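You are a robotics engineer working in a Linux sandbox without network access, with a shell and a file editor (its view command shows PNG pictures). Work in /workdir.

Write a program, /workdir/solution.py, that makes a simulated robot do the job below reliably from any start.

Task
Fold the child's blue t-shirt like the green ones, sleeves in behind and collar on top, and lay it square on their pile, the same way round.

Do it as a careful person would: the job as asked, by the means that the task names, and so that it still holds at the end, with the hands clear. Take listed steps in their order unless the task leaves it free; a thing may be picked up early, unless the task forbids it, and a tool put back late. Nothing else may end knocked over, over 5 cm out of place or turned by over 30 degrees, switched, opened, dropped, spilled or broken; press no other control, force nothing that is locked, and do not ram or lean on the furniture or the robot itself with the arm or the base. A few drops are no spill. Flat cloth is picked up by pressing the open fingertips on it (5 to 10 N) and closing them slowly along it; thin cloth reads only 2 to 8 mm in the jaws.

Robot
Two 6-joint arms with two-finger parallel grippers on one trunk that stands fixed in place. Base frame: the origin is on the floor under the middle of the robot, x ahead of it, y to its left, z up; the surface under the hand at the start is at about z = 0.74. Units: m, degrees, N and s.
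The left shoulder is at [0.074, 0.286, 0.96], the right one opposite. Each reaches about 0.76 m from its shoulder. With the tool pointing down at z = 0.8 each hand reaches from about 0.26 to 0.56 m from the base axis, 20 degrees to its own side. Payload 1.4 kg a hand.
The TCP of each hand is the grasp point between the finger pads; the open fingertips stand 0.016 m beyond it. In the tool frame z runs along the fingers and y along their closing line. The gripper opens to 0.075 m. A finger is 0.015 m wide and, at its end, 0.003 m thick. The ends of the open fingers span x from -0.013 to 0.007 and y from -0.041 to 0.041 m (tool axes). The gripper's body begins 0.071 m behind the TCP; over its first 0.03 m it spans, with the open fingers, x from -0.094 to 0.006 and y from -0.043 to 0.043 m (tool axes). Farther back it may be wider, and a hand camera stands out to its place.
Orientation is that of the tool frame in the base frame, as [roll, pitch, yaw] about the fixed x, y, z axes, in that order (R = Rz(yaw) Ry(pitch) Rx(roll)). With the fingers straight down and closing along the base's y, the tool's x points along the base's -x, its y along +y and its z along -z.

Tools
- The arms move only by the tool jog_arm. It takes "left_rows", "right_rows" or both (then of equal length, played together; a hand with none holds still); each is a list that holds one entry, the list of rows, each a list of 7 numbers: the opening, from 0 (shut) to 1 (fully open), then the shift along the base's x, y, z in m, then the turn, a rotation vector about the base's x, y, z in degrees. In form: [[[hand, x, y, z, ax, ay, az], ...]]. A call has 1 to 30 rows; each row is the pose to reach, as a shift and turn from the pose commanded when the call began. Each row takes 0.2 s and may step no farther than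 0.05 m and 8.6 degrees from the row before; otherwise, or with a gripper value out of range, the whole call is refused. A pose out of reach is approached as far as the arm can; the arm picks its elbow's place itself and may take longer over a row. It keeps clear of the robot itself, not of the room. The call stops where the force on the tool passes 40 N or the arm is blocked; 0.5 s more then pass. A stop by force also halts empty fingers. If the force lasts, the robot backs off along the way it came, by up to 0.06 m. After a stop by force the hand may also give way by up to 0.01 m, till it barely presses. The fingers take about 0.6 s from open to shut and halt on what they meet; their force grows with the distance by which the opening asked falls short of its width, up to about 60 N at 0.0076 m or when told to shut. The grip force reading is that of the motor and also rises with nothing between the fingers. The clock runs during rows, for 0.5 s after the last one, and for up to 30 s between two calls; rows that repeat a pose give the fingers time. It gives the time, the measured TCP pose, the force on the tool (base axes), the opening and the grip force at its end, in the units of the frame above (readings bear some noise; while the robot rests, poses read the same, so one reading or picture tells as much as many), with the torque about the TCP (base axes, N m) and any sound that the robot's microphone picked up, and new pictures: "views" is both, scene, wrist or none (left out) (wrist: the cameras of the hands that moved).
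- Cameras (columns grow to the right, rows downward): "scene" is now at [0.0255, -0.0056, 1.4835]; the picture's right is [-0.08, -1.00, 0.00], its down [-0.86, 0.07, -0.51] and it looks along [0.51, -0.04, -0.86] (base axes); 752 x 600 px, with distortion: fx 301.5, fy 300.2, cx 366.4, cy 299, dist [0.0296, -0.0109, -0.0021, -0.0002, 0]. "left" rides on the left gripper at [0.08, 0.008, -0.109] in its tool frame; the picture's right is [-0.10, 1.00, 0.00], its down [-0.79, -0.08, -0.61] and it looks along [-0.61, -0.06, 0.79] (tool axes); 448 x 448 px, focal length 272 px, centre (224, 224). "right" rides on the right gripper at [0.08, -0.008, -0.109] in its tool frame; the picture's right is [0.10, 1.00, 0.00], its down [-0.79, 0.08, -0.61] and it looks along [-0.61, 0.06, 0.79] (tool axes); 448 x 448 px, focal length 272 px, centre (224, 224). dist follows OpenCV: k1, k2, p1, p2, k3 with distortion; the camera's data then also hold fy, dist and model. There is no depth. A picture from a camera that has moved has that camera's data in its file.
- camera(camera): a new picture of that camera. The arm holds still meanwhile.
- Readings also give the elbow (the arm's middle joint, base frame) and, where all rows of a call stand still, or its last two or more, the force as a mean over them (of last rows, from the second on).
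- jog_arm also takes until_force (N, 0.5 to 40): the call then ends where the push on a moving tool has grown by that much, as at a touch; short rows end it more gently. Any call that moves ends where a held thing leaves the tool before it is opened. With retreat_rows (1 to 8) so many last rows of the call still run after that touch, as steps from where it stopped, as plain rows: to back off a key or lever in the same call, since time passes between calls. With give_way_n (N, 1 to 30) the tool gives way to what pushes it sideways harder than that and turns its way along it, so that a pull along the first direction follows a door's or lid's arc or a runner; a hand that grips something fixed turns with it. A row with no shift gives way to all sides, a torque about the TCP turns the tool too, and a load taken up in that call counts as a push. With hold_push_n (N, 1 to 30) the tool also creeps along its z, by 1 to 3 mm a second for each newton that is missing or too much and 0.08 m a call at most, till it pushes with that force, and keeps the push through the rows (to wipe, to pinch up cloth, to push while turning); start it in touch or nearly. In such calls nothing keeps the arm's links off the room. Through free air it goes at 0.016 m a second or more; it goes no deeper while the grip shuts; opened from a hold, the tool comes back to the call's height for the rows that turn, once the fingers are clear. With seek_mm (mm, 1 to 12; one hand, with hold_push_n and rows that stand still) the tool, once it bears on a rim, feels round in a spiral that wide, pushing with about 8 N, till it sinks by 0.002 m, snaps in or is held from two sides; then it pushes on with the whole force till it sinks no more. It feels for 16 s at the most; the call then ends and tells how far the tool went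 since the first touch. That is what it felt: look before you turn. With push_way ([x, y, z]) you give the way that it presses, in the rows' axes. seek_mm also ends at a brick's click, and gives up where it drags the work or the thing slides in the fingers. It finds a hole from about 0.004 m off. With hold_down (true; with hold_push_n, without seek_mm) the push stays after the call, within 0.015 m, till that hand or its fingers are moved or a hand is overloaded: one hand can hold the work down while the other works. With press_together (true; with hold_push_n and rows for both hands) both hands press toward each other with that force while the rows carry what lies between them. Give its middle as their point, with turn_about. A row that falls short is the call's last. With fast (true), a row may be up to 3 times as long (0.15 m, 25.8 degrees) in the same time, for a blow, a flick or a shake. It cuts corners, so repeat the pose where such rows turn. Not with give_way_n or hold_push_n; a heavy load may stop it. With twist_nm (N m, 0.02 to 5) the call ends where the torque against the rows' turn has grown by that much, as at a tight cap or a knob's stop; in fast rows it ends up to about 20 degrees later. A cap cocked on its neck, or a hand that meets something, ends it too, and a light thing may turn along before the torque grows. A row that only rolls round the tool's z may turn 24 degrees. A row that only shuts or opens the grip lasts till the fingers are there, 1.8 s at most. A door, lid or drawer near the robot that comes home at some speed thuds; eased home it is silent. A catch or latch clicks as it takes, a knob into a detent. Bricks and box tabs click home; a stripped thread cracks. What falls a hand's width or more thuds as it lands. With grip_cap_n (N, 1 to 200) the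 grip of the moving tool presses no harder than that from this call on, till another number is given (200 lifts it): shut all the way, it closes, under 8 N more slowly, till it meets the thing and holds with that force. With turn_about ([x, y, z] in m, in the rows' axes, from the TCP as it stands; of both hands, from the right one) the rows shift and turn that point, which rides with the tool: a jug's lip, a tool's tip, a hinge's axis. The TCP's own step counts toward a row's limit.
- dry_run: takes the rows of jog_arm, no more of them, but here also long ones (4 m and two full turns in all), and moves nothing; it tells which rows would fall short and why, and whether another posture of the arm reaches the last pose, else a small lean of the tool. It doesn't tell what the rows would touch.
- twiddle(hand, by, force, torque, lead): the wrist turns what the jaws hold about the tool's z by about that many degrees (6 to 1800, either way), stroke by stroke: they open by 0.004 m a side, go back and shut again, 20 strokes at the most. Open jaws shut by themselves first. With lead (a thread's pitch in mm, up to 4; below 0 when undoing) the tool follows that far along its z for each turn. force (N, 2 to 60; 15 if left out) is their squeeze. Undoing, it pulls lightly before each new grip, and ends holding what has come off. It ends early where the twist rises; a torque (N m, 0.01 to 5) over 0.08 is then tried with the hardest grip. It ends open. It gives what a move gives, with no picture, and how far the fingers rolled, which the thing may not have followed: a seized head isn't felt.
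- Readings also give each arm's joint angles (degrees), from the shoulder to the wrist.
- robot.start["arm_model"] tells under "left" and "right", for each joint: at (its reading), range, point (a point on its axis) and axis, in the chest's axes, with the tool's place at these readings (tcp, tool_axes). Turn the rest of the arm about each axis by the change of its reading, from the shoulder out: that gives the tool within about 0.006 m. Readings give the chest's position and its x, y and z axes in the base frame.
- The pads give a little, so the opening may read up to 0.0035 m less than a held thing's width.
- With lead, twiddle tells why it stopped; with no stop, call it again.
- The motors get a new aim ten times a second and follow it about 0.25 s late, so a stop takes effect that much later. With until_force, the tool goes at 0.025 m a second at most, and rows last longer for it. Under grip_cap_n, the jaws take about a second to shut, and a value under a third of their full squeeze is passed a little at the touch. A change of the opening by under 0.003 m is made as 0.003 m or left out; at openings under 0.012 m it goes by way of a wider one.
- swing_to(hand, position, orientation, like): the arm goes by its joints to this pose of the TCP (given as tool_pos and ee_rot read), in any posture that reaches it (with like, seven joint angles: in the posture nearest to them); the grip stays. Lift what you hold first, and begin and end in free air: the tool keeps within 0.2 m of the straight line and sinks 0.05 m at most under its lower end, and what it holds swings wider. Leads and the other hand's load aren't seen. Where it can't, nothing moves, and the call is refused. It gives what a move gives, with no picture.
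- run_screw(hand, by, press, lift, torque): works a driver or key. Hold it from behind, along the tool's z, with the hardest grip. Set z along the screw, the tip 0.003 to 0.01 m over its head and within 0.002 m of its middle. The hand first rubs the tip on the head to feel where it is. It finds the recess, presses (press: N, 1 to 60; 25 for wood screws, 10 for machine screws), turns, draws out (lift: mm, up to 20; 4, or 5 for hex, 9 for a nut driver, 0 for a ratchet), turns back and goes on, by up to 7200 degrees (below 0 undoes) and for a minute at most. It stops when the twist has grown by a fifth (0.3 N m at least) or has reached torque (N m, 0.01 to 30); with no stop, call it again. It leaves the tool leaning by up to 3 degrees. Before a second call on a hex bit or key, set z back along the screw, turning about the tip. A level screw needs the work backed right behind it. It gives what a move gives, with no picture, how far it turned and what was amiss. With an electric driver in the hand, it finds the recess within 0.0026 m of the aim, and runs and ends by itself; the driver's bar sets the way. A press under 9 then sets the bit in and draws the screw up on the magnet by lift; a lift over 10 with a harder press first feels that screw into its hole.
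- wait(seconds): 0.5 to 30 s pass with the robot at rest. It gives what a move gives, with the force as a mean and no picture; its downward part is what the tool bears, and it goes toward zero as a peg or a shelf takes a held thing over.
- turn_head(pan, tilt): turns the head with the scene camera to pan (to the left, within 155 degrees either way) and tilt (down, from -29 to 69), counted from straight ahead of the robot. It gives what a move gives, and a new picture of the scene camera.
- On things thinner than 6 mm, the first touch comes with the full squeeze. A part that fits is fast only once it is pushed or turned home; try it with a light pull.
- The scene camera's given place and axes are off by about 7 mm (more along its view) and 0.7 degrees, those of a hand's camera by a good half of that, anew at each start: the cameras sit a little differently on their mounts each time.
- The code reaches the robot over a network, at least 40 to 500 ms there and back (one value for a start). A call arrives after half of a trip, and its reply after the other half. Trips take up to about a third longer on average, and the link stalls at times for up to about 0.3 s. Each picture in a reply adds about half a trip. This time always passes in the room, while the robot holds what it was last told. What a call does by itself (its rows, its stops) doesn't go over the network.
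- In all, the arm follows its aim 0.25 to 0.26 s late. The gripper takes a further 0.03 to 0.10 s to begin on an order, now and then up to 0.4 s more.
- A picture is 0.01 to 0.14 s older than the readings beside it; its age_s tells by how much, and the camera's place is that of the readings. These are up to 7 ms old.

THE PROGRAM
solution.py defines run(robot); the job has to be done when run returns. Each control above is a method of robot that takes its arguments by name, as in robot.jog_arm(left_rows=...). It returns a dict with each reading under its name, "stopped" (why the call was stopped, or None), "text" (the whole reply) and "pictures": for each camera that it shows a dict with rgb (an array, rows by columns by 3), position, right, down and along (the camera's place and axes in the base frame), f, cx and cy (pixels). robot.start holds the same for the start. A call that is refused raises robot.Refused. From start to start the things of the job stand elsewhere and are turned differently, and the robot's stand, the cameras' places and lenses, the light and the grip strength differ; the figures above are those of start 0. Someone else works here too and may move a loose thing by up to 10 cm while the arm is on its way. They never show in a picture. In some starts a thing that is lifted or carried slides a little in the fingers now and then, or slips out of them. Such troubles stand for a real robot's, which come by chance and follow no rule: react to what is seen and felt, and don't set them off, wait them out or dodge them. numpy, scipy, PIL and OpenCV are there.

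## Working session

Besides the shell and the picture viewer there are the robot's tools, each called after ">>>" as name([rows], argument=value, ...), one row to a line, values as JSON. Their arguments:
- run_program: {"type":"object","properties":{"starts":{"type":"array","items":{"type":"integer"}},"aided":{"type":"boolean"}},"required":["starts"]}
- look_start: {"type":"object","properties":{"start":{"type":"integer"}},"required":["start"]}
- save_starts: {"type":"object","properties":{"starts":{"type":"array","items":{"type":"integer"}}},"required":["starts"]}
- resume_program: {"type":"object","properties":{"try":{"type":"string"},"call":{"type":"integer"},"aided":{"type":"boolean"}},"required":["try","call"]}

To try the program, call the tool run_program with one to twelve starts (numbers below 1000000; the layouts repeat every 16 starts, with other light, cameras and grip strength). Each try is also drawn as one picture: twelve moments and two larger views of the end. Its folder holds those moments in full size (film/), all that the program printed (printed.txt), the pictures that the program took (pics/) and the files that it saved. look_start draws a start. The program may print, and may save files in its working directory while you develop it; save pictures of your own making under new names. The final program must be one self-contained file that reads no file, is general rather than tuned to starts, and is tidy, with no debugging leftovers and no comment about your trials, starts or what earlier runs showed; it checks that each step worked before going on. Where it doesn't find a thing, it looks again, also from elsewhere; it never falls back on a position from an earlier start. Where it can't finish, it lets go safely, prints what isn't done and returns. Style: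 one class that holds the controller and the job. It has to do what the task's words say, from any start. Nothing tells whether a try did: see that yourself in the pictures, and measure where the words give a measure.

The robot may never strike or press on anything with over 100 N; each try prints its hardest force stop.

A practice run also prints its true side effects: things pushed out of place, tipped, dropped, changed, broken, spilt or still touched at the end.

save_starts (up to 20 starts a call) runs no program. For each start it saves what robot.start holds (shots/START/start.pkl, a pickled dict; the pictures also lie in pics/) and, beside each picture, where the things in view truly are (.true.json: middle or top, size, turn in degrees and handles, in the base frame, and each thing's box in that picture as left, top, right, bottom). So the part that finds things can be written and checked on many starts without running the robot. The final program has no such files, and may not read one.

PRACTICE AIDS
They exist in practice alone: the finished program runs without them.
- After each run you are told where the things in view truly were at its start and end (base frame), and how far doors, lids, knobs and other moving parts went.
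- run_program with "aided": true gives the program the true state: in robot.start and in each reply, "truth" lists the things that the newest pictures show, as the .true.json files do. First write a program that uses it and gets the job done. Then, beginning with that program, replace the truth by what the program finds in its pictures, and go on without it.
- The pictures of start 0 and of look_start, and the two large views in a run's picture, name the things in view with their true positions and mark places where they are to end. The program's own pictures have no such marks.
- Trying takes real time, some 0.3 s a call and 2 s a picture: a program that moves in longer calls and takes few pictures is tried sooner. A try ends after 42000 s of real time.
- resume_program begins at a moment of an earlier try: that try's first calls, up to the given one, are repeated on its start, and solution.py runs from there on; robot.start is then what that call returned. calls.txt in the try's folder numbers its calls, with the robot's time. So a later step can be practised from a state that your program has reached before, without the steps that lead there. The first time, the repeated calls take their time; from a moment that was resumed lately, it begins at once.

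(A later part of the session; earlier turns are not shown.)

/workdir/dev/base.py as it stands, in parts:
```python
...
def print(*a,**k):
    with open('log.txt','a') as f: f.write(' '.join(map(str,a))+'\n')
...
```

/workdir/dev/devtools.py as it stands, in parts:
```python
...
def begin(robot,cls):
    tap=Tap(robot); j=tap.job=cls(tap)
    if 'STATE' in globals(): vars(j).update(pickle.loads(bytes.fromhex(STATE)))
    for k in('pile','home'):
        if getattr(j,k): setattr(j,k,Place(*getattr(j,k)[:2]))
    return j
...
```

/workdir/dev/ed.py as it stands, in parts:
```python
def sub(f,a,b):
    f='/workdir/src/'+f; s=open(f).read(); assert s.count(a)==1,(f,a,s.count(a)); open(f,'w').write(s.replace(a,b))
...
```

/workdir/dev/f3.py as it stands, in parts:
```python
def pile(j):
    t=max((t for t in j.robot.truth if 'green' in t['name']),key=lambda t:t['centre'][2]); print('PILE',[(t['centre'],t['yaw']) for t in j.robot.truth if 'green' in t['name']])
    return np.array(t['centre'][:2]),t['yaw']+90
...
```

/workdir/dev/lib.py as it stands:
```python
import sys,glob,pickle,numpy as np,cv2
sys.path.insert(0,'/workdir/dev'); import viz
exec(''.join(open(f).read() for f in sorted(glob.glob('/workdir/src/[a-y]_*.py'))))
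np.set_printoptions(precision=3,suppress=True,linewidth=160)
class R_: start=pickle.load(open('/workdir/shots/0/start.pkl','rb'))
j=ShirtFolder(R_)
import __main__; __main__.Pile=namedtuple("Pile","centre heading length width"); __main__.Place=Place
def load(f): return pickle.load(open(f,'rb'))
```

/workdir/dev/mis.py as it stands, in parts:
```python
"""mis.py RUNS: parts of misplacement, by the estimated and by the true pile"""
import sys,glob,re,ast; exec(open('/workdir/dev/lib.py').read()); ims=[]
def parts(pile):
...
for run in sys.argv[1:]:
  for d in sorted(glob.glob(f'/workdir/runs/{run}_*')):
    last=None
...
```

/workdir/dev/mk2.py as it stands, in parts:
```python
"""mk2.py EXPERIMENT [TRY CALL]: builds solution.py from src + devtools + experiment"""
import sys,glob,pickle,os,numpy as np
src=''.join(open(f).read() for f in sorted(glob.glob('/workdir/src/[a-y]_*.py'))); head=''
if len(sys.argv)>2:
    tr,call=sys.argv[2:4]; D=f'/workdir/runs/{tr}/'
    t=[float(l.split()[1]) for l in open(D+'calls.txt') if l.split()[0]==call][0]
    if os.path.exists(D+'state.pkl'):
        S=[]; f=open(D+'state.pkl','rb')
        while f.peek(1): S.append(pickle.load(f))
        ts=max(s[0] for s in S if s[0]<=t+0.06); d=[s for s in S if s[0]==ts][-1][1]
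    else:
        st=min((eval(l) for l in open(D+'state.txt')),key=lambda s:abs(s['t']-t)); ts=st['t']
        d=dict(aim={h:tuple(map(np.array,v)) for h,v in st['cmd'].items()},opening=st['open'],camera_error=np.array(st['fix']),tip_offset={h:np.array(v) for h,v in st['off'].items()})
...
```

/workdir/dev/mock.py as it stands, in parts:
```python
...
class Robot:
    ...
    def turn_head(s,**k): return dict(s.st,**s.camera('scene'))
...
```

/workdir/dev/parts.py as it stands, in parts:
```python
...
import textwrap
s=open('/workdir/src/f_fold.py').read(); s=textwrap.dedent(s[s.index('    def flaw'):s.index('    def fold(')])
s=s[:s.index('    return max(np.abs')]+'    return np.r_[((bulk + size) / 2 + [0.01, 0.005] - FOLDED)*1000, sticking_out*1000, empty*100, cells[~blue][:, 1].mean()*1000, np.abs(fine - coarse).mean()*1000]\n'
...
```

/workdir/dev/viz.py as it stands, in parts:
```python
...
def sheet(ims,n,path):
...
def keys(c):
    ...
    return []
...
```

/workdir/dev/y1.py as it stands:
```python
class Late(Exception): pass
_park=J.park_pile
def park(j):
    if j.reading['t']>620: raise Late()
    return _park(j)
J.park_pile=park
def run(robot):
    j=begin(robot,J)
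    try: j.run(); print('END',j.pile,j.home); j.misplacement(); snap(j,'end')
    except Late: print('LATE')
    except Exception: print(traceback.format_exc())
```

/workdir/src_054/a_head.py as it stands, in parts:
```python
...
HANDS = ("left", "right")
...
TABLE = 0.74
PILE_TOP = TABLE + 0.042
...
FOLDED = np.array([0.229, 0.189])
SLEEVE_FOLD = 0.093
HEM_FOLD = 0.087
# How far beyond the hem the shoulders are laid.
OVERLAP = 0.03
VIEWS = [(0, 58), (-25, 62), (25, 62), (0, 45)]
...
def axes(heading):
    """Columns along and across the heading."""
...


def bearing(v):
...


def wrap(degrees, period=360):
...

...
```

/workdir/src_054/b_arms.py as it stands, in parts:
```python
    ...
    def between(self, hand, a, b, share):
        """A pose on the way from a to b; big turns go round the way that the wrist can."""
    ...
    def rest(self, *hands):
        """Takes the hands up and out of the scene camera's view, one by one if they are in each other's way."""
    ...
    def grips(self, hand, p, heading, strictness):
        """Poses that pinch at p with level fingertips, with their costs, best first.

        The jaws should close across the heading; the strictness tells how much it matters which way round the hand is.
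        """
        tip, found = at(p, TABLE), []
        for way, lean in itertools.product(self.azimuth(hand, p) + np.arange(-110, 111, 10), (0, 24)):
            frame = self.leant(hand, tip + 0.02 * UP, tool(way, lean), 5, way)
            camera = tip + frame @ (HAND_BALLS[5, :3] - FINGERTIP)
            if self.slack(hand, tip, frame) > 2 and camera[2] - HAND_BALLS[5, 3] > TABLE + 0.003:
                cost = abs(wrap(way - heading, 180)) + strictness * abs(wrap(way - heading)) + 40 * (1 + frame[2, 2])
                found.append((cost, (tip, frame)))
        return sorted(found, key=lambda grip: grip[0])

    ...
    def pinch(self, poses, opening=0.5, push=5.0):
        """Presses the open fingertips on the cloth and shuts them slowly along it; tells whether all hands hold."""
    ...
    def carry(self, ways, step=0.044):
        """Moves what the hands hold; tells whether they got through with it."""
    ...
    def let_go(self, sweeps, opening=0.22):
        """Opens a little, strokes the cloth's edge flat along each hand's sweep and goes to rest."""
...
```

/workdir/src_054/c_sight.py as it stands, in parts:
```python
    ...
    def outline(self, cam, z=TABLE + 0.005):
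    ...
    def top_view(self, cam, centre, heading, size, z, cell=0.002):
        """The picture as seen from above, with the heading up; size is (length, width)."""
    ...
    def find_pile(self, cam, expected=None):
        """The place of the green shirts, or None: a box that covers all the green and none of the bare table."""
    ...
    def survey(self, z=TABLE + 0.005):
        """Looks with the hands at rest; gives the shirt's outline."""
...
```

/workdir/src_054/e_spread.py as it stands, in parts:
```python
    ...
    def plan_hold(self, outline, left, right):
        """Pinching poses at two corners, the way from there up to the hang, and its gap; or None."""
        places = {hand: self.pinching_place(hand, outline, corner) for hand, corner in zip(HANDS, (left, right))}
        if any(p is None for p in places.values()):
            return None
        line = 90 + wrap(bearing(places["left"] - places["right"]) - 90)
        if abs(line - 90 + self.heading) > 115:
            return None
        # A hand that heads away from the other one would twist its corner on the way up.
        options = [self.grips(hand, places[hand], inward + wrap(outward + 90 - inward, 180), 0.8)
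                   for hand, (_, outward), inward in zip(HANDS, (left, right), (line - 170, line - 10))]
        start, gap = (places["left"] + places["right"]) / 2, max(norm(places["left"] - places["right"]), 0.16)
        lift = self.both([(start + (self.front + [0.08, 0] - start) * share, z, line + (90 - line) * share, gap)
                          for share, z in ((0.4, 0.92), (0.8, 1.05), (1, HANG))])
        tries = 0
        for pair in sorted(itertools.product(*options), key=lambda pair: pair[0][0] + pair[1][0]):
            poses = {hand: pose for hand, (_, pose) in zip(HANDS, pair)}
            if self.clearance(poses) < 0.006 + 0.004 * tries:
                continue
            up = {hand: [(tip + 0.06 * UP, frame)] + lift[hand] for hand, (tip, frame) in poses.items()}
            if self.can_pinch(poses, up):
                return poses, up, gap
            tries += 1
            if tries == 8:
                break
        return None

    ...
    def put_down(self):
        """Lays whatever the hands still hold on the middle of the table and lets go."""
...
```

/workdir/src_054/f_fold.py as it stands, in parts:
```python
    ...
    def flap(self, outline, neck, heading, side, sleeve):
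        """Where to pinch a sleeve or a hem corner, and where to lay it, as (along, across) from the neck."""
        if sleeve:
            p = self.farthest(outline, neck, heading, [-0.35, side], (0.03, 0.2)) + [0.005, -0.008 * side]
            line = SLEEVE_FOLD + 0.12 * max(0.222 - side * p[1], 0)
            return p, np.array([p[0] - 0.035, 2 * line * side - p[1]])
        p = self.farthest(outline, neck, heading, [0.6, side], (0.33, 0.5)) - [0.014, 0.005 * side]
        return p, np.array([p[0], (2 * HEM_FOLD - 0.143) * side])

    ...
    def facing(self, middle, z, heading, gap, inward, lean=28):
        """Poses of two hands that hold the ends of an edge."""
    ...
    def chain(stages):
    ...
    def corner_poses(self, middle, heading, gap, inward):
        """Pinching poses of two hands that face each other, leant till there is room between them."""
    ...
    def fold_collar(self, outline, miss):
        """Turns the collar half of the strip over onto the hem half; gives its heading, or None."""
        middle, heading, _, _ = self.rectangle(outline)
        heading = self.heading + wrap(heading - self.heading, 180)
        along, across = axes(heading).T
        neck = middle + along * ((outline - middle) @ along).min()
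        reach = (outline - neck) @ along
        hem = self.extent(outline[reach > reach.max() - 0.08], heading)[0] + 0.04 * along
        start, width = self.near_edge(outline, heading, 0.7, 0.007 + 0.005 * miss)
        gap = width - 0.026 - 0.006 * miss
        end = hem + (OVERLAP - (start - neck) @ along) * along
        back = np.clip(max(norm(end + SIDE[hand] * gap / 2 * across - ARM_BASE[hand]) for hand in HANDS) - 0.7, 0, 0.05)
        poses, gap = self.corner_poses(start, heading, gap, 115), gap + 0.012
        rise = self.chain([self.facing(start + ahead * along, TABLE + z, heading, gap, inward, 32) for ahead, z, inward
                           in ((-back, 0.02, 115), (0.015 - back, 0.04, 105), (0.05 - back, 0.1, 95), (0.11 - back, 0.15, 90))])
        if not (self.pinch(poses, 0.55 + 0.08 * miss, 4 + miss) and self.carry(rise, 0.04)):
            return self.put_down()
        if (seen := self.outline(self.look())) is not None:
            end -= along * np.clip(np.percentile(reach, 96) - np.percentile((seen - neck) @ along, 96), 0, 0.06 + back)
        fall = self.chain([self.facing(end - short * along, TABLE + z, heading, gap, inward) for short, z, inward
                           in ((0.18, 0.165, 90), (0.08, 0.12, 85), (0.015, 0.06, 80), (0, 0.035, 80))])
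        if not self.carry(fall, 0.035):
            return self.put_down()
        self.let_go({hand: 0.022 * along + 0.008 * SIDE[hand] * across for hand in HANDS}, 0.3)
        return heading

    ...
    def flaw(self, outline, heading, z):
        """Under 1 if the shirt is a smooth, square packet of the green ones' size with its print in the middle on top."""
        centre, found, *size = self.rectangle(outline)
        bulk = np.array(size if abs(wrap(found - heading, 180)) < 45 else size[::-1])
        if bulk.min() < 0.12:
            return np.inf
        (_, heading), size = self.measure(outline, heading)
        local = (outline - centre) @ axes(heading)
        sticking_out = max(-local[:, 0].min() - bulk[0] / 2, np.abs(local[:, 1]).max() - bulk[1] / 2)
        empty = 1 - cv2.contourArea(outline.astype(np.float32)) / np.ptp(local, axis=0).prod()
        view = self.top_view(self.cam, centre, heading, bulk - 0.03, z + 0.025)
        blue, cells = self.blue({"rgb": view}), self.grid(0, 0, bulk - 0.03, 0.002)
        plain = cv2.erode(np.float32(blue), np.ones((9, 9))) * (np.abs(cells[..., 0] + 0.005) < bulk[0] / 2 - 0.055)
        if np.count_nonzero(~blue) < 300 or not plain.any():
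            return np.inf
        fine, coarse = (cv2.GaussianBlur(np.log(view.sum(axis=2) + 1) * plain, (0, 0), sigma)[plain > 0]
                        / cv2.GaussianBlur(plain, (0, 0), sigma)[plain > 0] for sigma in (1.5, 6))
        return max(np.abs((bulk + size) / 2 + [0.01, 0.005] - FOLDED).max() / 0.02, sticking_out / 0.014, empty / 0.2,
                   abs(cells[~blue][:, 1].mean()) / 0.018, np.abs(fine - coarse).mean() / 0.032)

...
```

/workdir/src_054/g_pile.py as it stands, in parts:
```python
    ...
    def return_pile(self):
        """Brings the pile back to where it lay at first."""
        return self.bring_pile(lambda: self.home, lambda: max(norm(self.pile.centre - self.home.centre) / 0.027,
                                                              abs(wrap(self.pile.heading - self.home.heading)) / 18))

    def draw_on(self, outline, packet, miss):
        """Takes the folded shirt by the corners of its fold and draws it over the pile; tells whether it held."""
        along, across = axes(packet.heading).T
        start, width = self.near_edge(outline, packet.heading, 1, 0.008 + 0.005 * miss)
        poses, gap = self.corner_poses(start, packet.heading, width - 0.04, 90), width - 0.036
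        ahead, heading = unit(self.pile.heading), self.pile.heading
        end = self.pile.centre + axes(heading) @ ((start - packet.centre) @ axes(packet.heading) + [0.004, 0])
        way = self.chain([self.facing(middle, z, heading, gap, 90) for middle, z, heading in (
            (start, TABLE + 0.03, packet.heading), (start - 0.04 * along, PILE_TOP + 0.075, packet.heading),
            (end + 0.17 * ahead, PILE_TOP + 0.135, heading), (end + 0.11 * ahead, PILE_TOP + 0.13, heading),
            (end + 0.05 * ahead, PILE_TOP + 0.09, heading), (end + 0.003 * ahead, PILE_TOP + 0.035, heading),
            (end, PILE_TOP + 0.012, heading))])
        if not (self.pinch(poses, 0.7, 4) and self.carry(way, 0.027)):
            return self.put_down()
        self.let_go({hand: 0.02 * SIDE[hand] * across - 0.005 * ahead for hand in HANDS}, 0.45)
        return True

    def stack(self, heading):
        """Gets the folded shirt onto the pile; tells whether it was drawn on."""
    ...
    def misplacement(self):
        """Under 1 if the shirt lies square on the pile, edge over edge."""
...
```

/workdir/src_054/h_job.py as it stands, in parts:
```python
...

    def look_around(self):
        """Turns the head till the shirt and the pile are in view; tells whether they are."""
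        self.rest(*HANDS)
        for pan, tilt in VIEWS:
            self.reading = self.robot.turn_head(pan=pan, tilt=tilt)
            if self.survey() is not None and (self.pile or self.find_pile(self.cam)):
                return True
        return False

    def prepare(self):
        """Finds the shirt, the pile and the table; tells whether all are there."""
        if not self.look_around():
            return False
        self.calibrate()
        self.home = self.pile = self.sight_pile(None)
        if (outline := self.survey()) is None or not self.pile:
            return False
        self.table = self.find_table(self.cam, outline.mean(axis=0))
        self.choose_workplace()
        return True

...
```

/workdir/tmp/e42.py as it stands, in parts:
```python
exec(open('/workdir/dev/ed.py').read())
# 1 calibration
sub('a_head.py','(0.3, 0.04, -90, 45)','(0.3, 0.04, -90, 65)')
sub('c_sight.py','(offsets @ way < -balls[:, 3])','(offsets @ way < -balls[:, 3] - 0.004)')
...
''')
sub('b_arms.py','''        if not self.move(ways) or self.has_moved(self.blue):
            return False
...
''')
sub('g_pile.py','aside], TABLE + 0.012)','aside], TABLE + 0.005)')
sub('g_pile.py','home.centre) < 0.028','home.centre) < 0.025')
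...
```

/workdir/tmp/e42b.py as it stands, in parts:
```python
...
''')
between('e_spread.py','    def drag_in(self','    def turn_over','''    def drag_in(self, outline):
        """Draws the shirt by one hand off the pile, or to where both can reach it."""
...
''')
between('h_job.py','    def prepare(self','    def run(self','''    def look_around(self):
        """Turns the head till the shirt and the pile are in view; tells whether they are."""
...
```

View /workdir/tmp/r.png

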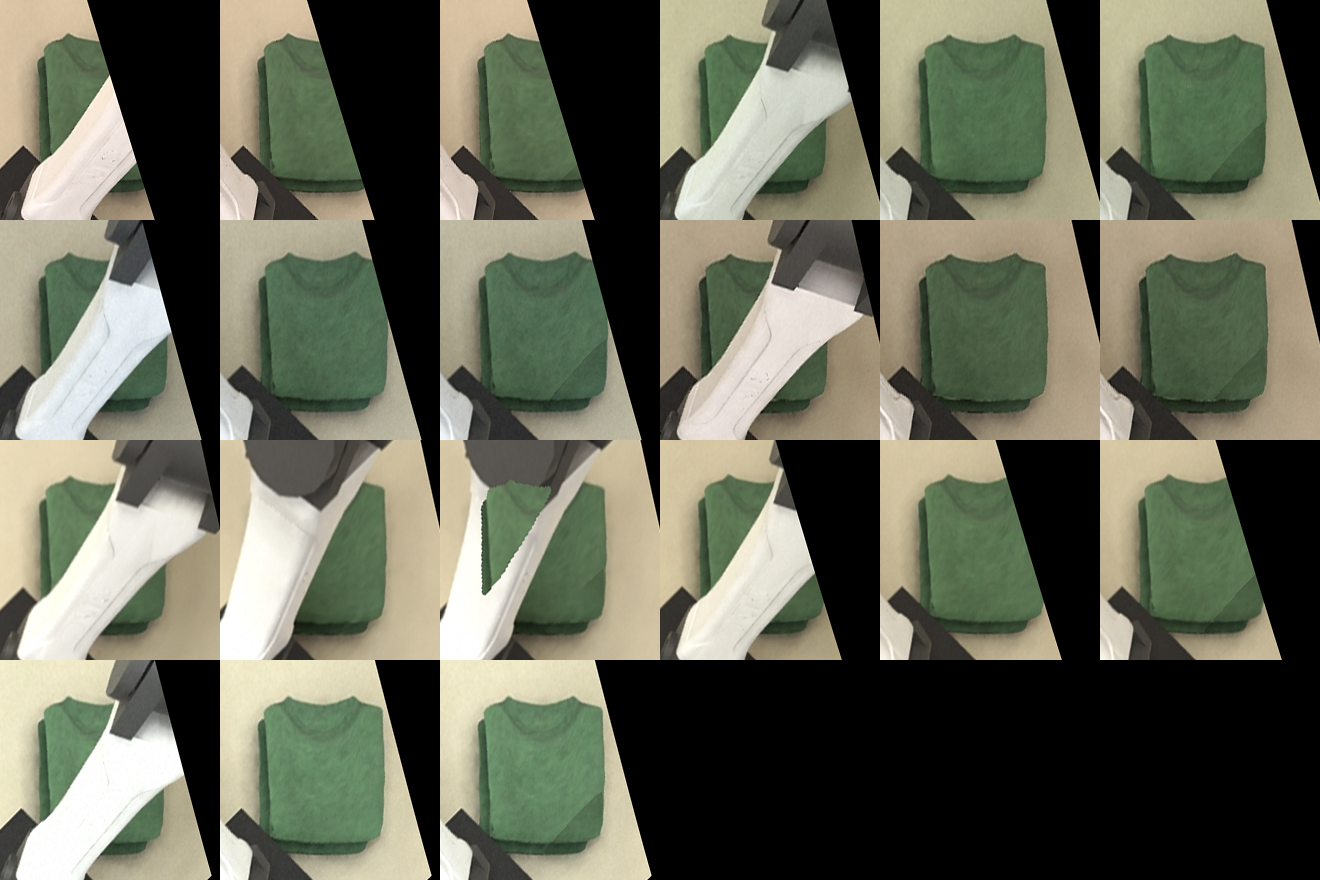

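```bash
cd /workdir && cat > /tmp/e.py <<'EOF'
exec(open('/workdir/dev/ed.py').read())
between('h_job.py','    def look_around','    def prepare','''    def look_around(self):
        """Turns the head till the shirt and the pile are well in view; tells whether they are."""
        self.rest(*HANDS)
        for pan, tilt in VIEWS:
            self.reading = self.robot.turn_head(pan=pan, tilt=tilt)
            if self.survey() is not None and (pile := self.home or self.find_pile(self.cam)):
                aside = bearing(pile.centre)
                if abs(aside - pan) > 55:
                    self.reading = self.robot.turn_head(pan=aside - math.copysign(55, aside - pan), tilt=tilt)
                    self.survey()
                return True
        return False

''')
sub('b_arms.py','strictness * abs(wrap(way - heading))','strictness * abs(way - heading)')
sub('e_spread.py','inward, 180), 0.8)','inward, 180), 1.1)')
sub('a_head.py','SLEEVE_FOLD = 0.093','SLEEVE_FOLD = 0.09')
sub('a_head.py','OVERLAP = 0.03','OVERLAP = 0.045\nFALL = ((0.17, 0.185, 90), (0.08, 0.15, 85), (0.025, 0.09, 80), (0, 0.035, 80))')
between('f_fold.py','        poses, gap = self.corner_poses(start, heading, gap, 115)','        self.let_go({hand: 0.022','''        end -= (back + SLIDING) * along
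        poses, gap = self.corner_poses(start, heading, gap, 115), gap + 0.012
        rise = [(start + (ahead - back) * along, z, inward, 32)
                for ahead, z, inward in ((0, 0.02, 115), (0.015, 0.04, 105), (0.05, 0.1, 95), (0.11, 0.15, 90))]
        fall = [(end - short * along, z, inward, 28) for short, z, inward in FALL]
        way = self.chain([self.facing(middle, TABLE + z, heading, gap, *posture) for middle, z, *posture in rise + fall])
        if not (self.pinch(poses, 0.55 + 0.08 * miss, 4 + miss) and self.carry(way, 0.036)):
            return self.put_down()
''')
sub('a_head.py','# How far beyond the hem the shoulders are laid.\n','# How far beyond the hem the shoulders are laid, and how far the hem slides back as they are lifted.\nSLIDING = 0.009\n')
sub('f_fold.py','+ [0.01, 0.005] - FOLDED','+ [0.003, 0.005] - FOLDED')
sub('g_pile.py','+ [0.004, 0])','+ [0.01, 0])')
sub('g_pile.py','self.home.centre) / 0.027,','self.home.centre) / 0.03,')
sub('g_pile.py','self.home.heading)) / 18))','self.home.heading)) / 19))')
EOF
python /tmp/e.py; grep -n "FOLD_SIDES" -B3 -A3 runs/054_start163/log.txt | cut -c1-120;  awk '$2>225 && $2<250' runs/054_start163/calls.txt | cut -c1-80
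```

```text
101-let_go<fold_over t=243.2 w=2024 |r [ 0.199 -0.55   0.979] e[-1  0 -1] F[-2  5 -5] w17.0
102-FOLD_OVER [([ 0.462, -0.189]), ([0.423, 0.011]), 0.9805286269169301, 0] True
103-   pic46 truth [[0.718, -0.005, 0.753], [0.731, 0.027, 0.766], [0.412, 0.034, 0.766], [0.425, -0.018, 0.747], [0.325
104:FOLD_SIDES  (378, 2)
105-pinch<fold_collar t=248.1 w=2028 |l [0.335 0.138 0.858] e[-1  1  0] F[-4  1  0] w41.8 |r [ 0.33  -0.135  0.857] e[-1
106-pinch<fold_collar t=249.7 w=2032 |l [0.356 0.081 0.762] e[1 0 2] F[0 0 3] w41.8 |r [ 0.35  -0.076  0.762] e[1 1 2] F
107-pinch<fold_collar t=252.8 w=2070 |l [0.36  0.077 0.748] e[ 13 -10  11] F[ 2 -2  4] w3.0 |r [ 0.354 -0.072  0.749] e[
132 227.3 s jog_arm
133 227.4 s camera
134 230.3 s jog_arm
135 233.2 s jog_arm
136 243.2 s jog_arm
137 243.3 s camera
138 248.1 s jog_arm
139 249.7 s jog_arm
140 249.8 s camera
```

```bash
cd /workdir && cat > dev/y2.py <<'EOF'
def rep(j,tag,h):
    B=j.robot.blue; C=np.array(B['corners']+[B['neck']])[:,:2]@axes(h); K=j.robot.K[:,:2]@axes(h)
    print('RESULT',tag,'size',np.ptp(C,axis=0),'neck-hem',K[4,0]-K[:2,0].mean(),'hem',K[:2,0].mean(),'near',C[:,0].min(),'top',B['top_z'])
def run(robot):
    global OVERLAP,FALL
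    j=begin(robot,J)
    try:
        #SET
        O=j.survey(); rep(j,'strip',j.heading); h=j.fold_collar(O,0); O=j.survey(TABLE+0.018); j.flaw(O,h,TABLE); rep(j,'table',h)
        if STACK and j.stack(h):
            j.misplacement(); j.flaw(j.outline(j.cam,PILE_TOP+0.012),j.pile.heading,PILE_TOP); rep(j,'pile',j.pile.heading)
    except Exception: print(traceback.format_exc())
EOF
(cat dev/hdr.py; sed 's/#SET/STACK=1/' dev/y2.py) > dev/_e.py; python dev/mk2.py _e.py 054_start163 137
```

```text
resume 243.3 243.2
```

>>> resume_program(try="054_start163", call=137, aided=true)

```text
start 163: the program ran to its end; ended at 302 s after 23 calls; force stops 0; side effects: guest pile was pushed out of place; picture: runs/055_start163/film.png
truly, at the start (base frame, m): blue t-shirt middle [0.488, 0.094, 0.766], its own corners (two of the hem, then the upper outer ends) [[0.507, 0.095, 0.741], [0.452, 0.134, 0.741], [0.418, 0.158, 0.745], [0.579, 0.054, 0.741]], the middle of its top edge [0.441, 0.199, 0.741], 24% lying open; folded green t-shirt middle [0.537, -0.32, 0.771], turned -96.0 degrees; folded green t-shirt middle [0.536, -0.322, 0.75], turned -98.0 degrees
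truly, at the end (base frame, m): blue t-shirt middle [0.371, 0.013, 0.795], its own corners (two of the hem, then the upper outer ends) [[0.403, 0.004, 0.794], [0.419, 0.037, 0.793], [0.442, -0.072, 0.782], [0.43, 0.085, 0.783]], the middle of its top edge [0.496, 0.011, 0.782], 30% lying open
```

```bash
cd /workdir; grep "RESULT\|^FLAW\|^MISP\|fold_collar\|Error" runs/055*/log.txt | cut -c1-170; python dev/parts.py 055; python dev/mis.py 055
```

```text
RESULT strip size [0.431 0.188] neck-hem -0.3994999999999999 hem 0.7244999999999999 near 0.325 top 0.775
pinch<fold_collar t=248.2 w=4 |l [0.336 0.138 0.859] e[-1  0  1] F[-5  2  0] w41.8 |r [ 0.331 -0.135  0.858] e[-1 -1  0] F[ 5  1 -2] w41.0
pinch<fold_collar t=249.9 w=6 |l [0.357 0.08  0.762] e[ 2 -1  2] F[-1  0  3] w41.8 |r [ 0.351 -0.077  0.762] e[ 1 -1  2] F[1 0 2] w41.0
pinch<fold_collar t=252.9 w=30 |l [0.36  0.077 0.747] e[ 13 -10  10] F[ 1 -2  5] w3.0 |r [ 0.356 -0.073  0.749] e[14 10 12] F[0 1 4] w2.7
fold_collar<g t=258.0 w=76 |l [0.716 0.091 0.775] e[-3 -1  0] F[-7  1  1] w3.0 |r [ 0.712 -0.075  0.778] e[-1  3  3] F[ 9  3 -1] w2.5
let_go<fold_collar t=264.2 w=96 |l [0.199 0.55  0.979] e[-1  0 -1] F[-2 -5 -3] w22.0 |r [ 0.2   -0.549  0.98 ] e[0 1 0] F[-1  2 -2] w22.5
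FLAW  0.7817875
RESULT table size [0.232 0.19 ] neck-hem 0.08992686422371443 hem 0.682363731313023 near 0.5405314419532999 top 0.78
MISPLACEMENT  0.7249610796318398
FLAW  1.3822888943993248
RESULT pile size [0.231 0.212] neck-hem 0.08536108667969644 hem 0.4095193183019647 near 0.26416570310516196 top 0.819
055_start163 3 table [10.  3. 10. 14. -2. 25.] 0.78
055_start163 10 pile  [13. 18. 19. 16.  1. 22.] 1.38
055_start163 10 0.72 far,left,near,right,skew [ 1 12  3 11  5] None
```

```bash
cd /workdir && cat > dev/big.py <<'EOF'
"""big.py GLOBS: large top views of packets"""
import sys,glob; exec(open('/workdir/dev/lib.py').read()); ims=[]
for g in sys.argv[1:]:
  for f in sorted(glob.glob('/workdir/runs/'+g)):
    c=load(f); K=viz.keys(c); z=K[:,2].mean()+0.003; O=j.outline(c,z); ctr=(O.min(0)+O.max(0))/2; S=max(0.33,np.ptp(O,axis=0).max()+0.04)
    im=np.ascontiguousarray(j.top_view(c,ctr,0,(S,S),z,S/399.5).clip(0,255).astype(np.uint8)); cv2.putText(im,f[14:].replace('start','').replace('_scene',''),(3,12),0,.5,(255,0,0),1)
    for k,col in zip(K,viz.COL): cv2.circle(im,tuple(((S/2-(k[:2]-ctr))/S*400).astype(int)[::-1].tolist()),3,col,-1)
    ims.append(im)
viz.sheet(ims,4,'/workdir/tmp/r.png')
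EOF
python dev/big.py '054_start163/p038*' '055*/p001*' '055*/p003*' '055*/p010*' '054_start156/p096*' '054_start156/p099*' '054_start156/p106*' '054_start157/p065*'; grep -n "draw_on\|pic10 \|pic3 \|pic1 " runs/055*/log.txt | cut -c1-200
```

```text
1:   pic1 truth [[0.718, -0.005, 0.753], [0.731, 0.027, 0.766], [0.412, 0.034, 0.766], [0.425, -0.018, 0.747], [0.325, 0.0, 0.742]] 0.47 0.775 [([0.532, -0.39], 4.0), ([0.533, -0.384], 1.0)]
9:   pic3 truth [[0.677, 0.005, 0.753], [0.69, 0.042, 0.754], [0.683, -0.07, 0.741], [0.686, 0.085, 0.743], [0.773, 0.009, 0.742]] 0.29 0.78 [([0.532, -0.39], 4.0), ([0.533, -0.384], 1.0)]
24:pinch<draw_on t=288.3 w=126 |l [0.558 0.078 0.765] e[2 0 5] F[1 0 2] w52.0 |r [ 0.553 -0.05   0.762] e[1 0 2] F[-9 -3  1] w53.0
25:pinch<draw_on t=291.4 w=155 |l [0.562 0.077 0.753] e[18 -6 20] F[ 3 -2  3] w8.3 |r [ 0.555 -0.048  0.751] e[15  7 18] F[-1  0  2] w7.7
26:draw_on<g t=296.0 w=206 |l [0.291 0.075 0.798] e[ 3 -3  4] F[1 1 3] w7.7 |r [ 0.285 -0.049  0.799] e[4 5 5] F[-2 -1  3] w7.3
27:let_go<draw_on t=302.1 w=226 |l [0.2   0.549 0.98 ] e[ 0 -1  0] F[-1 -3 -3] w33.8 |r [ 0.201 -0.55   0.98 ] e[1 0 0] F[1 1 1] w33.3
29:   pic10 truth [[0.403, 0.004, 0.794], [0.419, 0.037, 0.793], [0.442, -0.072, 0.782], [0.43, 0.085, 0.783], [0.496, 0.011, 0.782]] 0.3 0.819 []
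```

View /workdir/tmp/r.png

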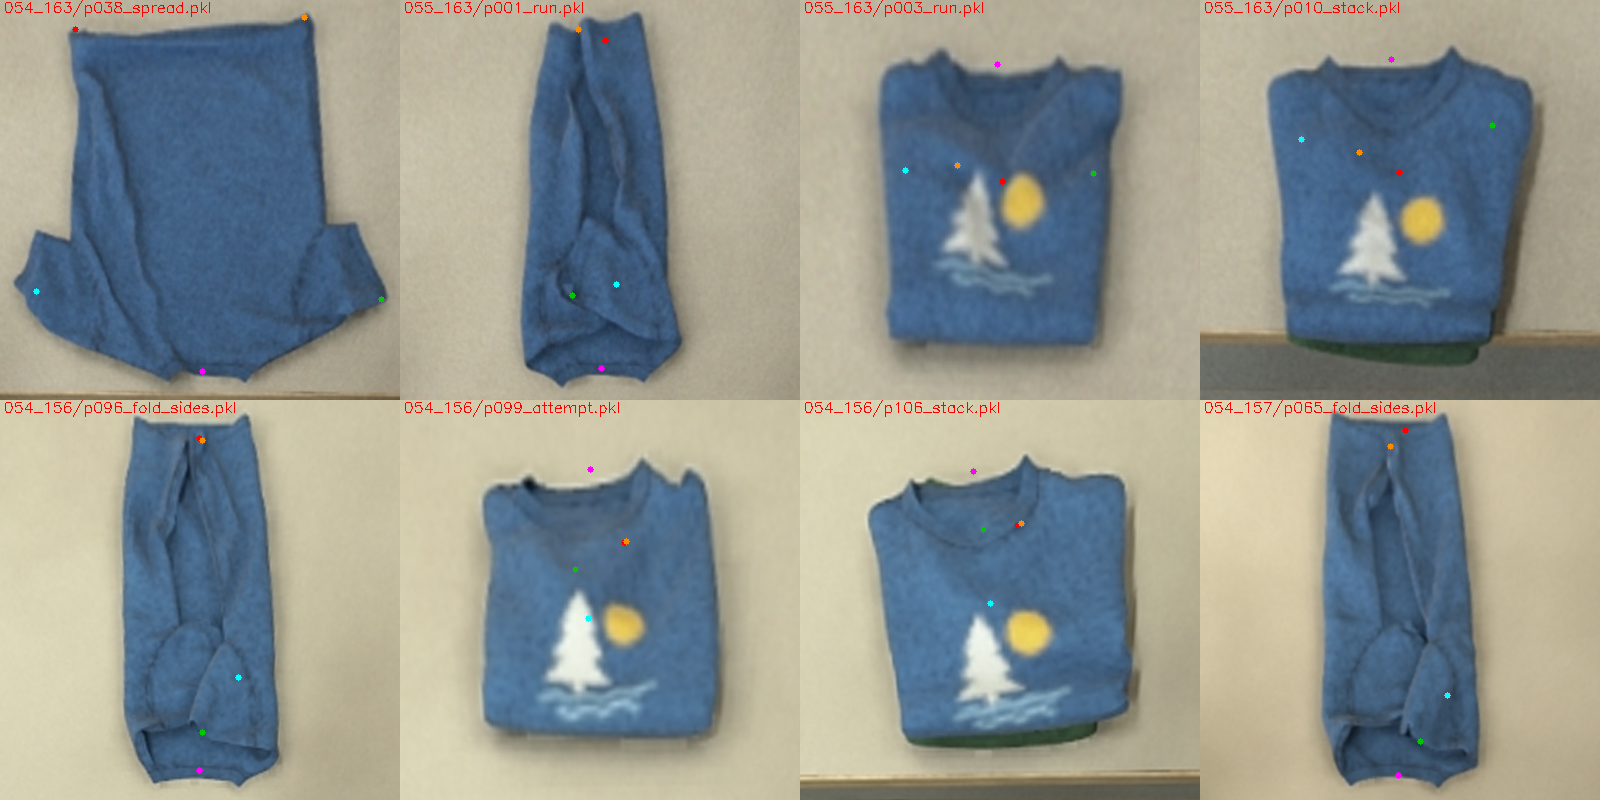

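```bash
cd /workdir && (cat dev/hdr.py; sed 's/#SET/STACK=1; FALL=((0.19, 0.16, 90), (0.085, 0.125, 85), (0.02, 0.075, 80), (0, 0.035, 80))/' dev/y2.py) > dev/_e.py; python dev/mk2.py _e.py 054_start163 137
```

```text
resume 243.3 243.2
```

>>> resume_program(try="054_start163", call=137, aided=true)

```text
start 163: the program ran to its end; ended at 307 s after 23 calls; force stops 0; side effects: guest pile was pushed out of place; picture: runs/056_start163/film.png
truly, at the start (base frame, m): blue t-shirt middle [0.488, 0.094, 0.766], its own corners (two of the hem, then the upper outer ends) [[0.507, 0.095, 0.741], [0.452, 0.134, 0.741], [0.418, 0.158, 0.745], [0.579, 0.054, 0.741]], the middle of its top edge [0.441, 0.199, 0.741], 24% lying open; folded green t-shirt middle [0.537, -0.32, 0.771], turned -96.0 degrees; folded green t-shirt middle [0.536, -0.322, 0.75], turned -98.0 degrees
truly, at the end (base frame, m): blue t-shirt middle [0.368, 0.01, 0.796], its own corners (two of the hem, then the upper outer ends) [[0.424, -0.007, 0.792], [0.441, 0.029, 0.794], [0.396, 0.02, 0.801], [0.409, 0.1, 0.789]], the middle of its top edge [0.485, 0.003, 0.783], 28% lying open
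```

```bash
cd /workdir; grep "RESULT\|^FLAW\|^MISP\|Error\|pic3 \|pic10 " runs/056*/log.txt | cut -c1-170; python dev/parts.py 056; python dev/mis.py 056;  (cat dev/hdr.py; sed 's/#SET/STACK=1; OVERLAP=0.05; FALL=((0.18, 0.15, 90), (0.08, 0.11, 85), (0.015, 0.06, 80), (0, 0.035, 80))/' dev/y2.py) > dev/_e.py; python dev/mk2.py _e.py 054_start163 137
```

```text
RESULT strip size [0.431 0.188] neck-hem -0.3994999999999999 hem 0.7244999999999999 near 0.325 top 0.775
   pic3 truth [[0.688, -0.005, 0.752], [0.704, 0.031, 0.755], [0.651, 0.017, 0.756], [0.664, 0.103, 0.749], [0.764, 0.011, 0.742]] 0.27 0.784 [([0.532, -0.39], 4.0), ([0.
FLAW  0.9612052487429039
RESULT table size [0.219 0.186] neck-hem 0.06802926563245637 hem 0.6952477211494756 near 0.5439958438461003 top 0.784
   pic10 truth [[0.424, -0.007, 0.792], [0.441, 0.029, 0.794], [0.396, 0.02, 0.801], [0.409, 0.1, 0.789], [0.485, 0.003, 0.783]] 0.28 0.818 []
MISPLACEMENT  0.9790913202276814
FLAW  1.1873059495985967
RESULT pile size [0.215 0.197] neck-hem 0.053043551801707944 hem 0.42909304210707244 near 0.2674101371080634 top 0.818
056_start163 3 table [-5.  9. 13. 13. -6. 24.] 0.96
056_start163 10 pile  [ 1. 15. 17. 16. -4. 21.] 1.19
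056_start163 10 0.97 far,left,near,right,skew [-5 -1 -4 17  2] None
resume 243.3 243.2
```

>>> resume_program(try="054_start163", call=137, aided=true)

```text
start 163: the program ran to its end; ended at 302 s after 23 calls; force stops 0; side effects: guest pile was pushed out of place; picture: runs/057_start163/film.png
truly, at the start (base frame, m): blue t-shirt middle [0.488, 0.094, 0.766], its own corners (two of the hem, then the upper outer ends) [[0.507, 0.095, 0.741], [0.452, 0.134, 0.741], [0.418, 0.158, 0.745], [0.579, 0.054, 0.741]], the middle of its top edge [0.441, 0.199, 0.741], 24% lying open; folded green t-shirt middle [0.537, -0.32, 0.771], turned -96.0 degrees; folded green t-shirt middle [0.536, -0.322, 0.75], turned -98.0 degrees
truly, at the end (base frame, m): blue t-shirt middle [0.375, 0.0, 0.796], its own corners (two of the hem, then the upper outer ends) [[0.439, -0.01, 0.793], [0.455, 0.024, 0.796], [0.395, -0.027, 0.791], [0.374, 0.066, 0.799]], the middle of its top edge [0.488, -0.001, 0.783], 28% lying open
```

```bash
cd /workdir; grep "RESULT\|^FLAW\|^MISP\|Error\|pic3 \|pic10 " runs/057*/log.txt | cut -c1-170; python dev/parts.py 057; python dev/mis.py 057; python dev/big.py '05[67]*/p003*' '05[67]*/p010*'
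```

```text
RESULT strip size [0.431 0.188] neck-hem -0.3994999999999999 hem 0.7244999999999999 near 0.325 top 0.775
   pic3 truth [[0.704, -0.002, 0.752], [0.718, 0.035, 0.755], [0.659, -0.016, 0.749], [0.646, 0.075, 0.758], [0.758, 0.01, 0.742]] 0.27 0.782 [([0.532, -0.39], 4.0), ([0.
FLAW  0.9171195162571046
RESULT table size [0.207 0.187] neck-hem 0.047180232263626 hem 0.7101366441407578 near 0.5499786148877219 top 0.782
   pic10 truth [[0.439, -0.01, 0.793], [0.455, 0.024, 0.796], [0.395, -0.027, 0.791], [0.374, 0.066, 0.799], [0.488, -0.001, 0.783]] 0.28 0.821 []
MISPLACEMENT  0.4373198238190935
FLAW  0.9648734532681036
RESULT pile size [0.209 0.197] neck-hem 0.04096841522060135 hem 0.44702394754318797 near 0.2792793123297664 top 0.821
057_start163 3 table [-11.   3.   7.  13.  -4.  22.] 0.92
057_start163 10 pile  [-4. 11. 14. 15. -1. 24.] 0.96
057_start163 10 0.43 far,left,near,right,skew [-11   7  -4   3   3] None
```

View /workdir/tmp/r.png

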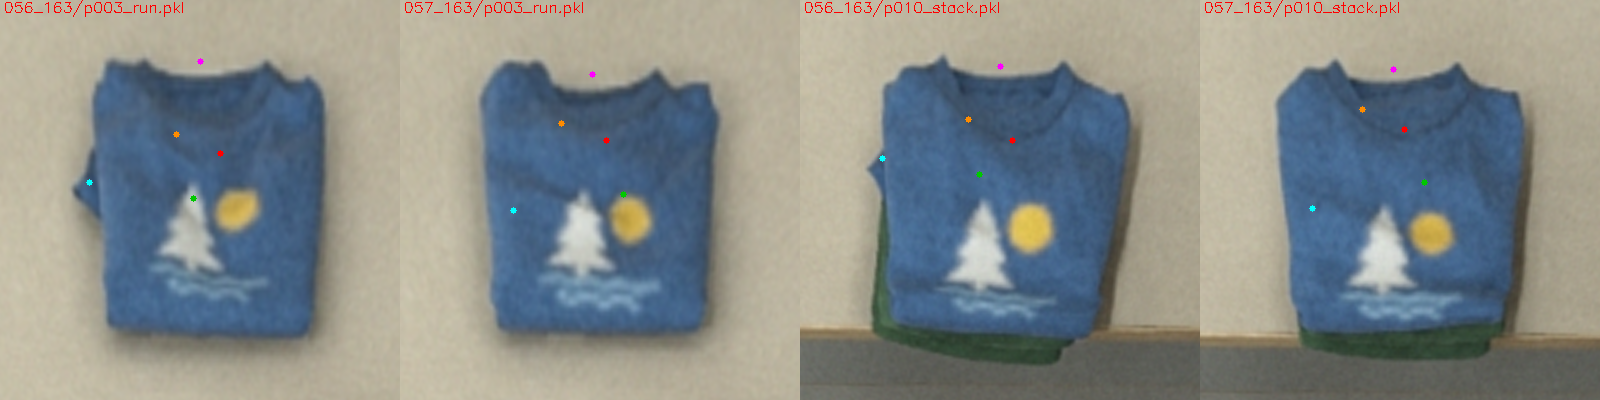

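```bash
cd /workdir && cat > /tmp/e.py <<'EOF'
exec(open('/workdir/dev/ed.py').read())
between('a_head.py','SLEEVE_FOLD = 0.09','VIEWS =','''SLEEVE_FOLD = 0.091
HEM_FOLD = 0.092
SLEEVE_UP = 0.015
# How far beyond the hem the shoulders are laid.
OVERLAP = 0.032
''')
sub('f_fold.py','        end -= (back + SLIDING) * along\n','')
sub('f_fold.py','''        fall = [(end - short * along, z, inward, 28) for short, z, inward in FALL]
''','''        fall = [(end - (short + back) * along, z, inward, 28)
                for short, z, inward in ((0.185, 0.16, 90), (0.082, 0.125, 85), (0.02, 0.075, 80), (0, 0.035, 80))]
''')
sub('f_fold.py','p[0] - 0.035, 2 * line','p[0] - SLEEVE_UP, 2 * line')
EOF
python /tmp/e.py; (cat dev/hdr.py; sed 's/    j=begin(robot,J)/    global SLEEVE_UP\n    import os; j=begin(robot,J); SLEEVE_UP=[0.018,0.0][int(robot.start["pictures"]["scene"]["f"]*10)%2]; print("VARIANT",SLEEVE_UP,os.getcwd())/; s/>620/>560/' dev/y1.py) > dev/_e.py; python dev/mk2.py _e.py; tail -12 solution.py; python dev/chk6.py 1 5 6 2>&1 | cut -c1-150 | grep -v "Style\|flap"
```

```text
class Late(Exception): pass
_park=J.park_pile
def park(j):
    if j.reading['t']>560: raise Late()
    return _park(j)
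J.park_pile=park
def run(robot):
    global SLEEVE_UP
    import os; j=begin(robot,J); SLEEVE_UP=[0.018,0.0][int(robot.start["pictures"]["scene"]["f"]*10)%2]; print("VARIANT",SLEEVE_UP,os.getcwd())
    try: j.run(); print('END',j.pile,j.home); j.misplacement(); snap(j,'end')
    except Late: print('LATE')
    except Exception: print(traceback.format_exc())
LAYOUT 1 [ 0.322 -0.35 ] 27.300000000000004
 park True
   hold 0.0 [ 0.473 -0.151] [ 0.414 -0.408] True
   hold 0.0 [ 0.414 -0.408] [ 0.473 -0.151] False
   hold 0.0 [ 0.502 -0.195] [ 0.414 -0.408] True
   hold 0.0 [ 0.414 -0.408] [ 0.502 -0.195] False
   hold 0.0 [ 0.502 -0.195] [ 0.359 -0.366] True
   hold 0.0 [ 0.359 -0.366] [ 0.502 -0.195] False
   hem [[ 0.421 -0.296  0.741]
 [ 0.435 -0.23   0.741]]
 lay 0.45
   rehold False
 lay 0.28
   rehold True
 turned
   swap {'left': array([ 0.605, -0.134]), 'right': array([ 0.365, -0.086])} True
 collar 27.30037923585143
   slide () (array([ 0.351, -0.335]), 27)
   BAD ['carry', 'draw_on', 'stack'] -0.0 4 [('left', array([ 0.24, -0.31,  0.82])), ('right', array([ 0.31, -0.44,  0.82]))]
   BAD ['let_go', 'draw_on', 'stack'] -0.0 5 [('left', array([ 0.24, -0.29,  0.8 ])), ('right', array([ 0.31, -0.46,  0.8 ]))]
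 stack True
   push (array([ 0.308, -0.35 ]), 8) 0.9
   push (array([ 0.146, -0.63 ]), -58) 0.9
 return True Place(centre=array([ 0.137, -0.625]), heading=-44.0) 212
LAYOUT 5 [0.315 0.28 ] -21.840000000000003
   slide () (array([0.631, 0.437]), 59)
   slide () (array([0.541, 0.61 ]), -22)
 park True
   hold 0.0 [0.322 0.303] [0.582 0.276] False
   hold 0.0 [0.582 0.276] [0.322 0.303] False
   hold 0.0 [0.582 0.276] [0.357 0.186] True
   hold 0.0 [0.357 0.186] [0.582 0.276] False
   hold 0.0 [0.322 0.303] [0.566 0.244] False
   hold 0.0 [0.566 0.244] [0.322 0.303] False
   hem [[0.477 0.247 0.741]
 [0.411 0.257 0.741]]
 lay 0.45
   rehold False
 lay 0.28
   rehold True
 turned
   swap {'left': array([0.341, 0.086]), 'right': array([0.605, 0.134])} True
 collar -21.83962076404896
   slide () (array([0.346, 0.268]), -22)
   BAD ['let_go', 'draw_on', 'stack'] -0.0 17 [('left', array([0.29, 0.39, 0.8 ])), ('right', array([0.22, 0.21, 0.8 ]))]
 stack True
   push (array([0.353, 0.148]), 18) 3.4
   push (array([0.335, 0.178]), 33) 4.1
   BAD ['push_pile', 'push_pile', 'bring_pile'] -0.0 11 [('left', array([0.25, 0.28, 0.82]))]
   push (array([ 0.67, -0.06]), 67) 2.2
 return True Place(centre=array([ 0.67, -0.06]), heading=74.0) 235
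LAYOUT 6 [ 0.319 -0.   ] 0.0
 park True
 lay 0.45
   rehold True
 lay 0.28
   rehold True
 turned
   swap {'left': array([ 0.341, -0.064]), 'right': array([ 0.605, -0.016])} True
 collar 0.0003792357728684692
   slide () (array([0.352, 0.   ]), 0)
 stack True
   push (array([ 0.451, -0.288]), 28) 1.0
   push (array([ 0.491, -0.417]), -3) 0.9
 return True Place(centre=array([ 0.505, -0.413]), heading=-18.0) 203
```

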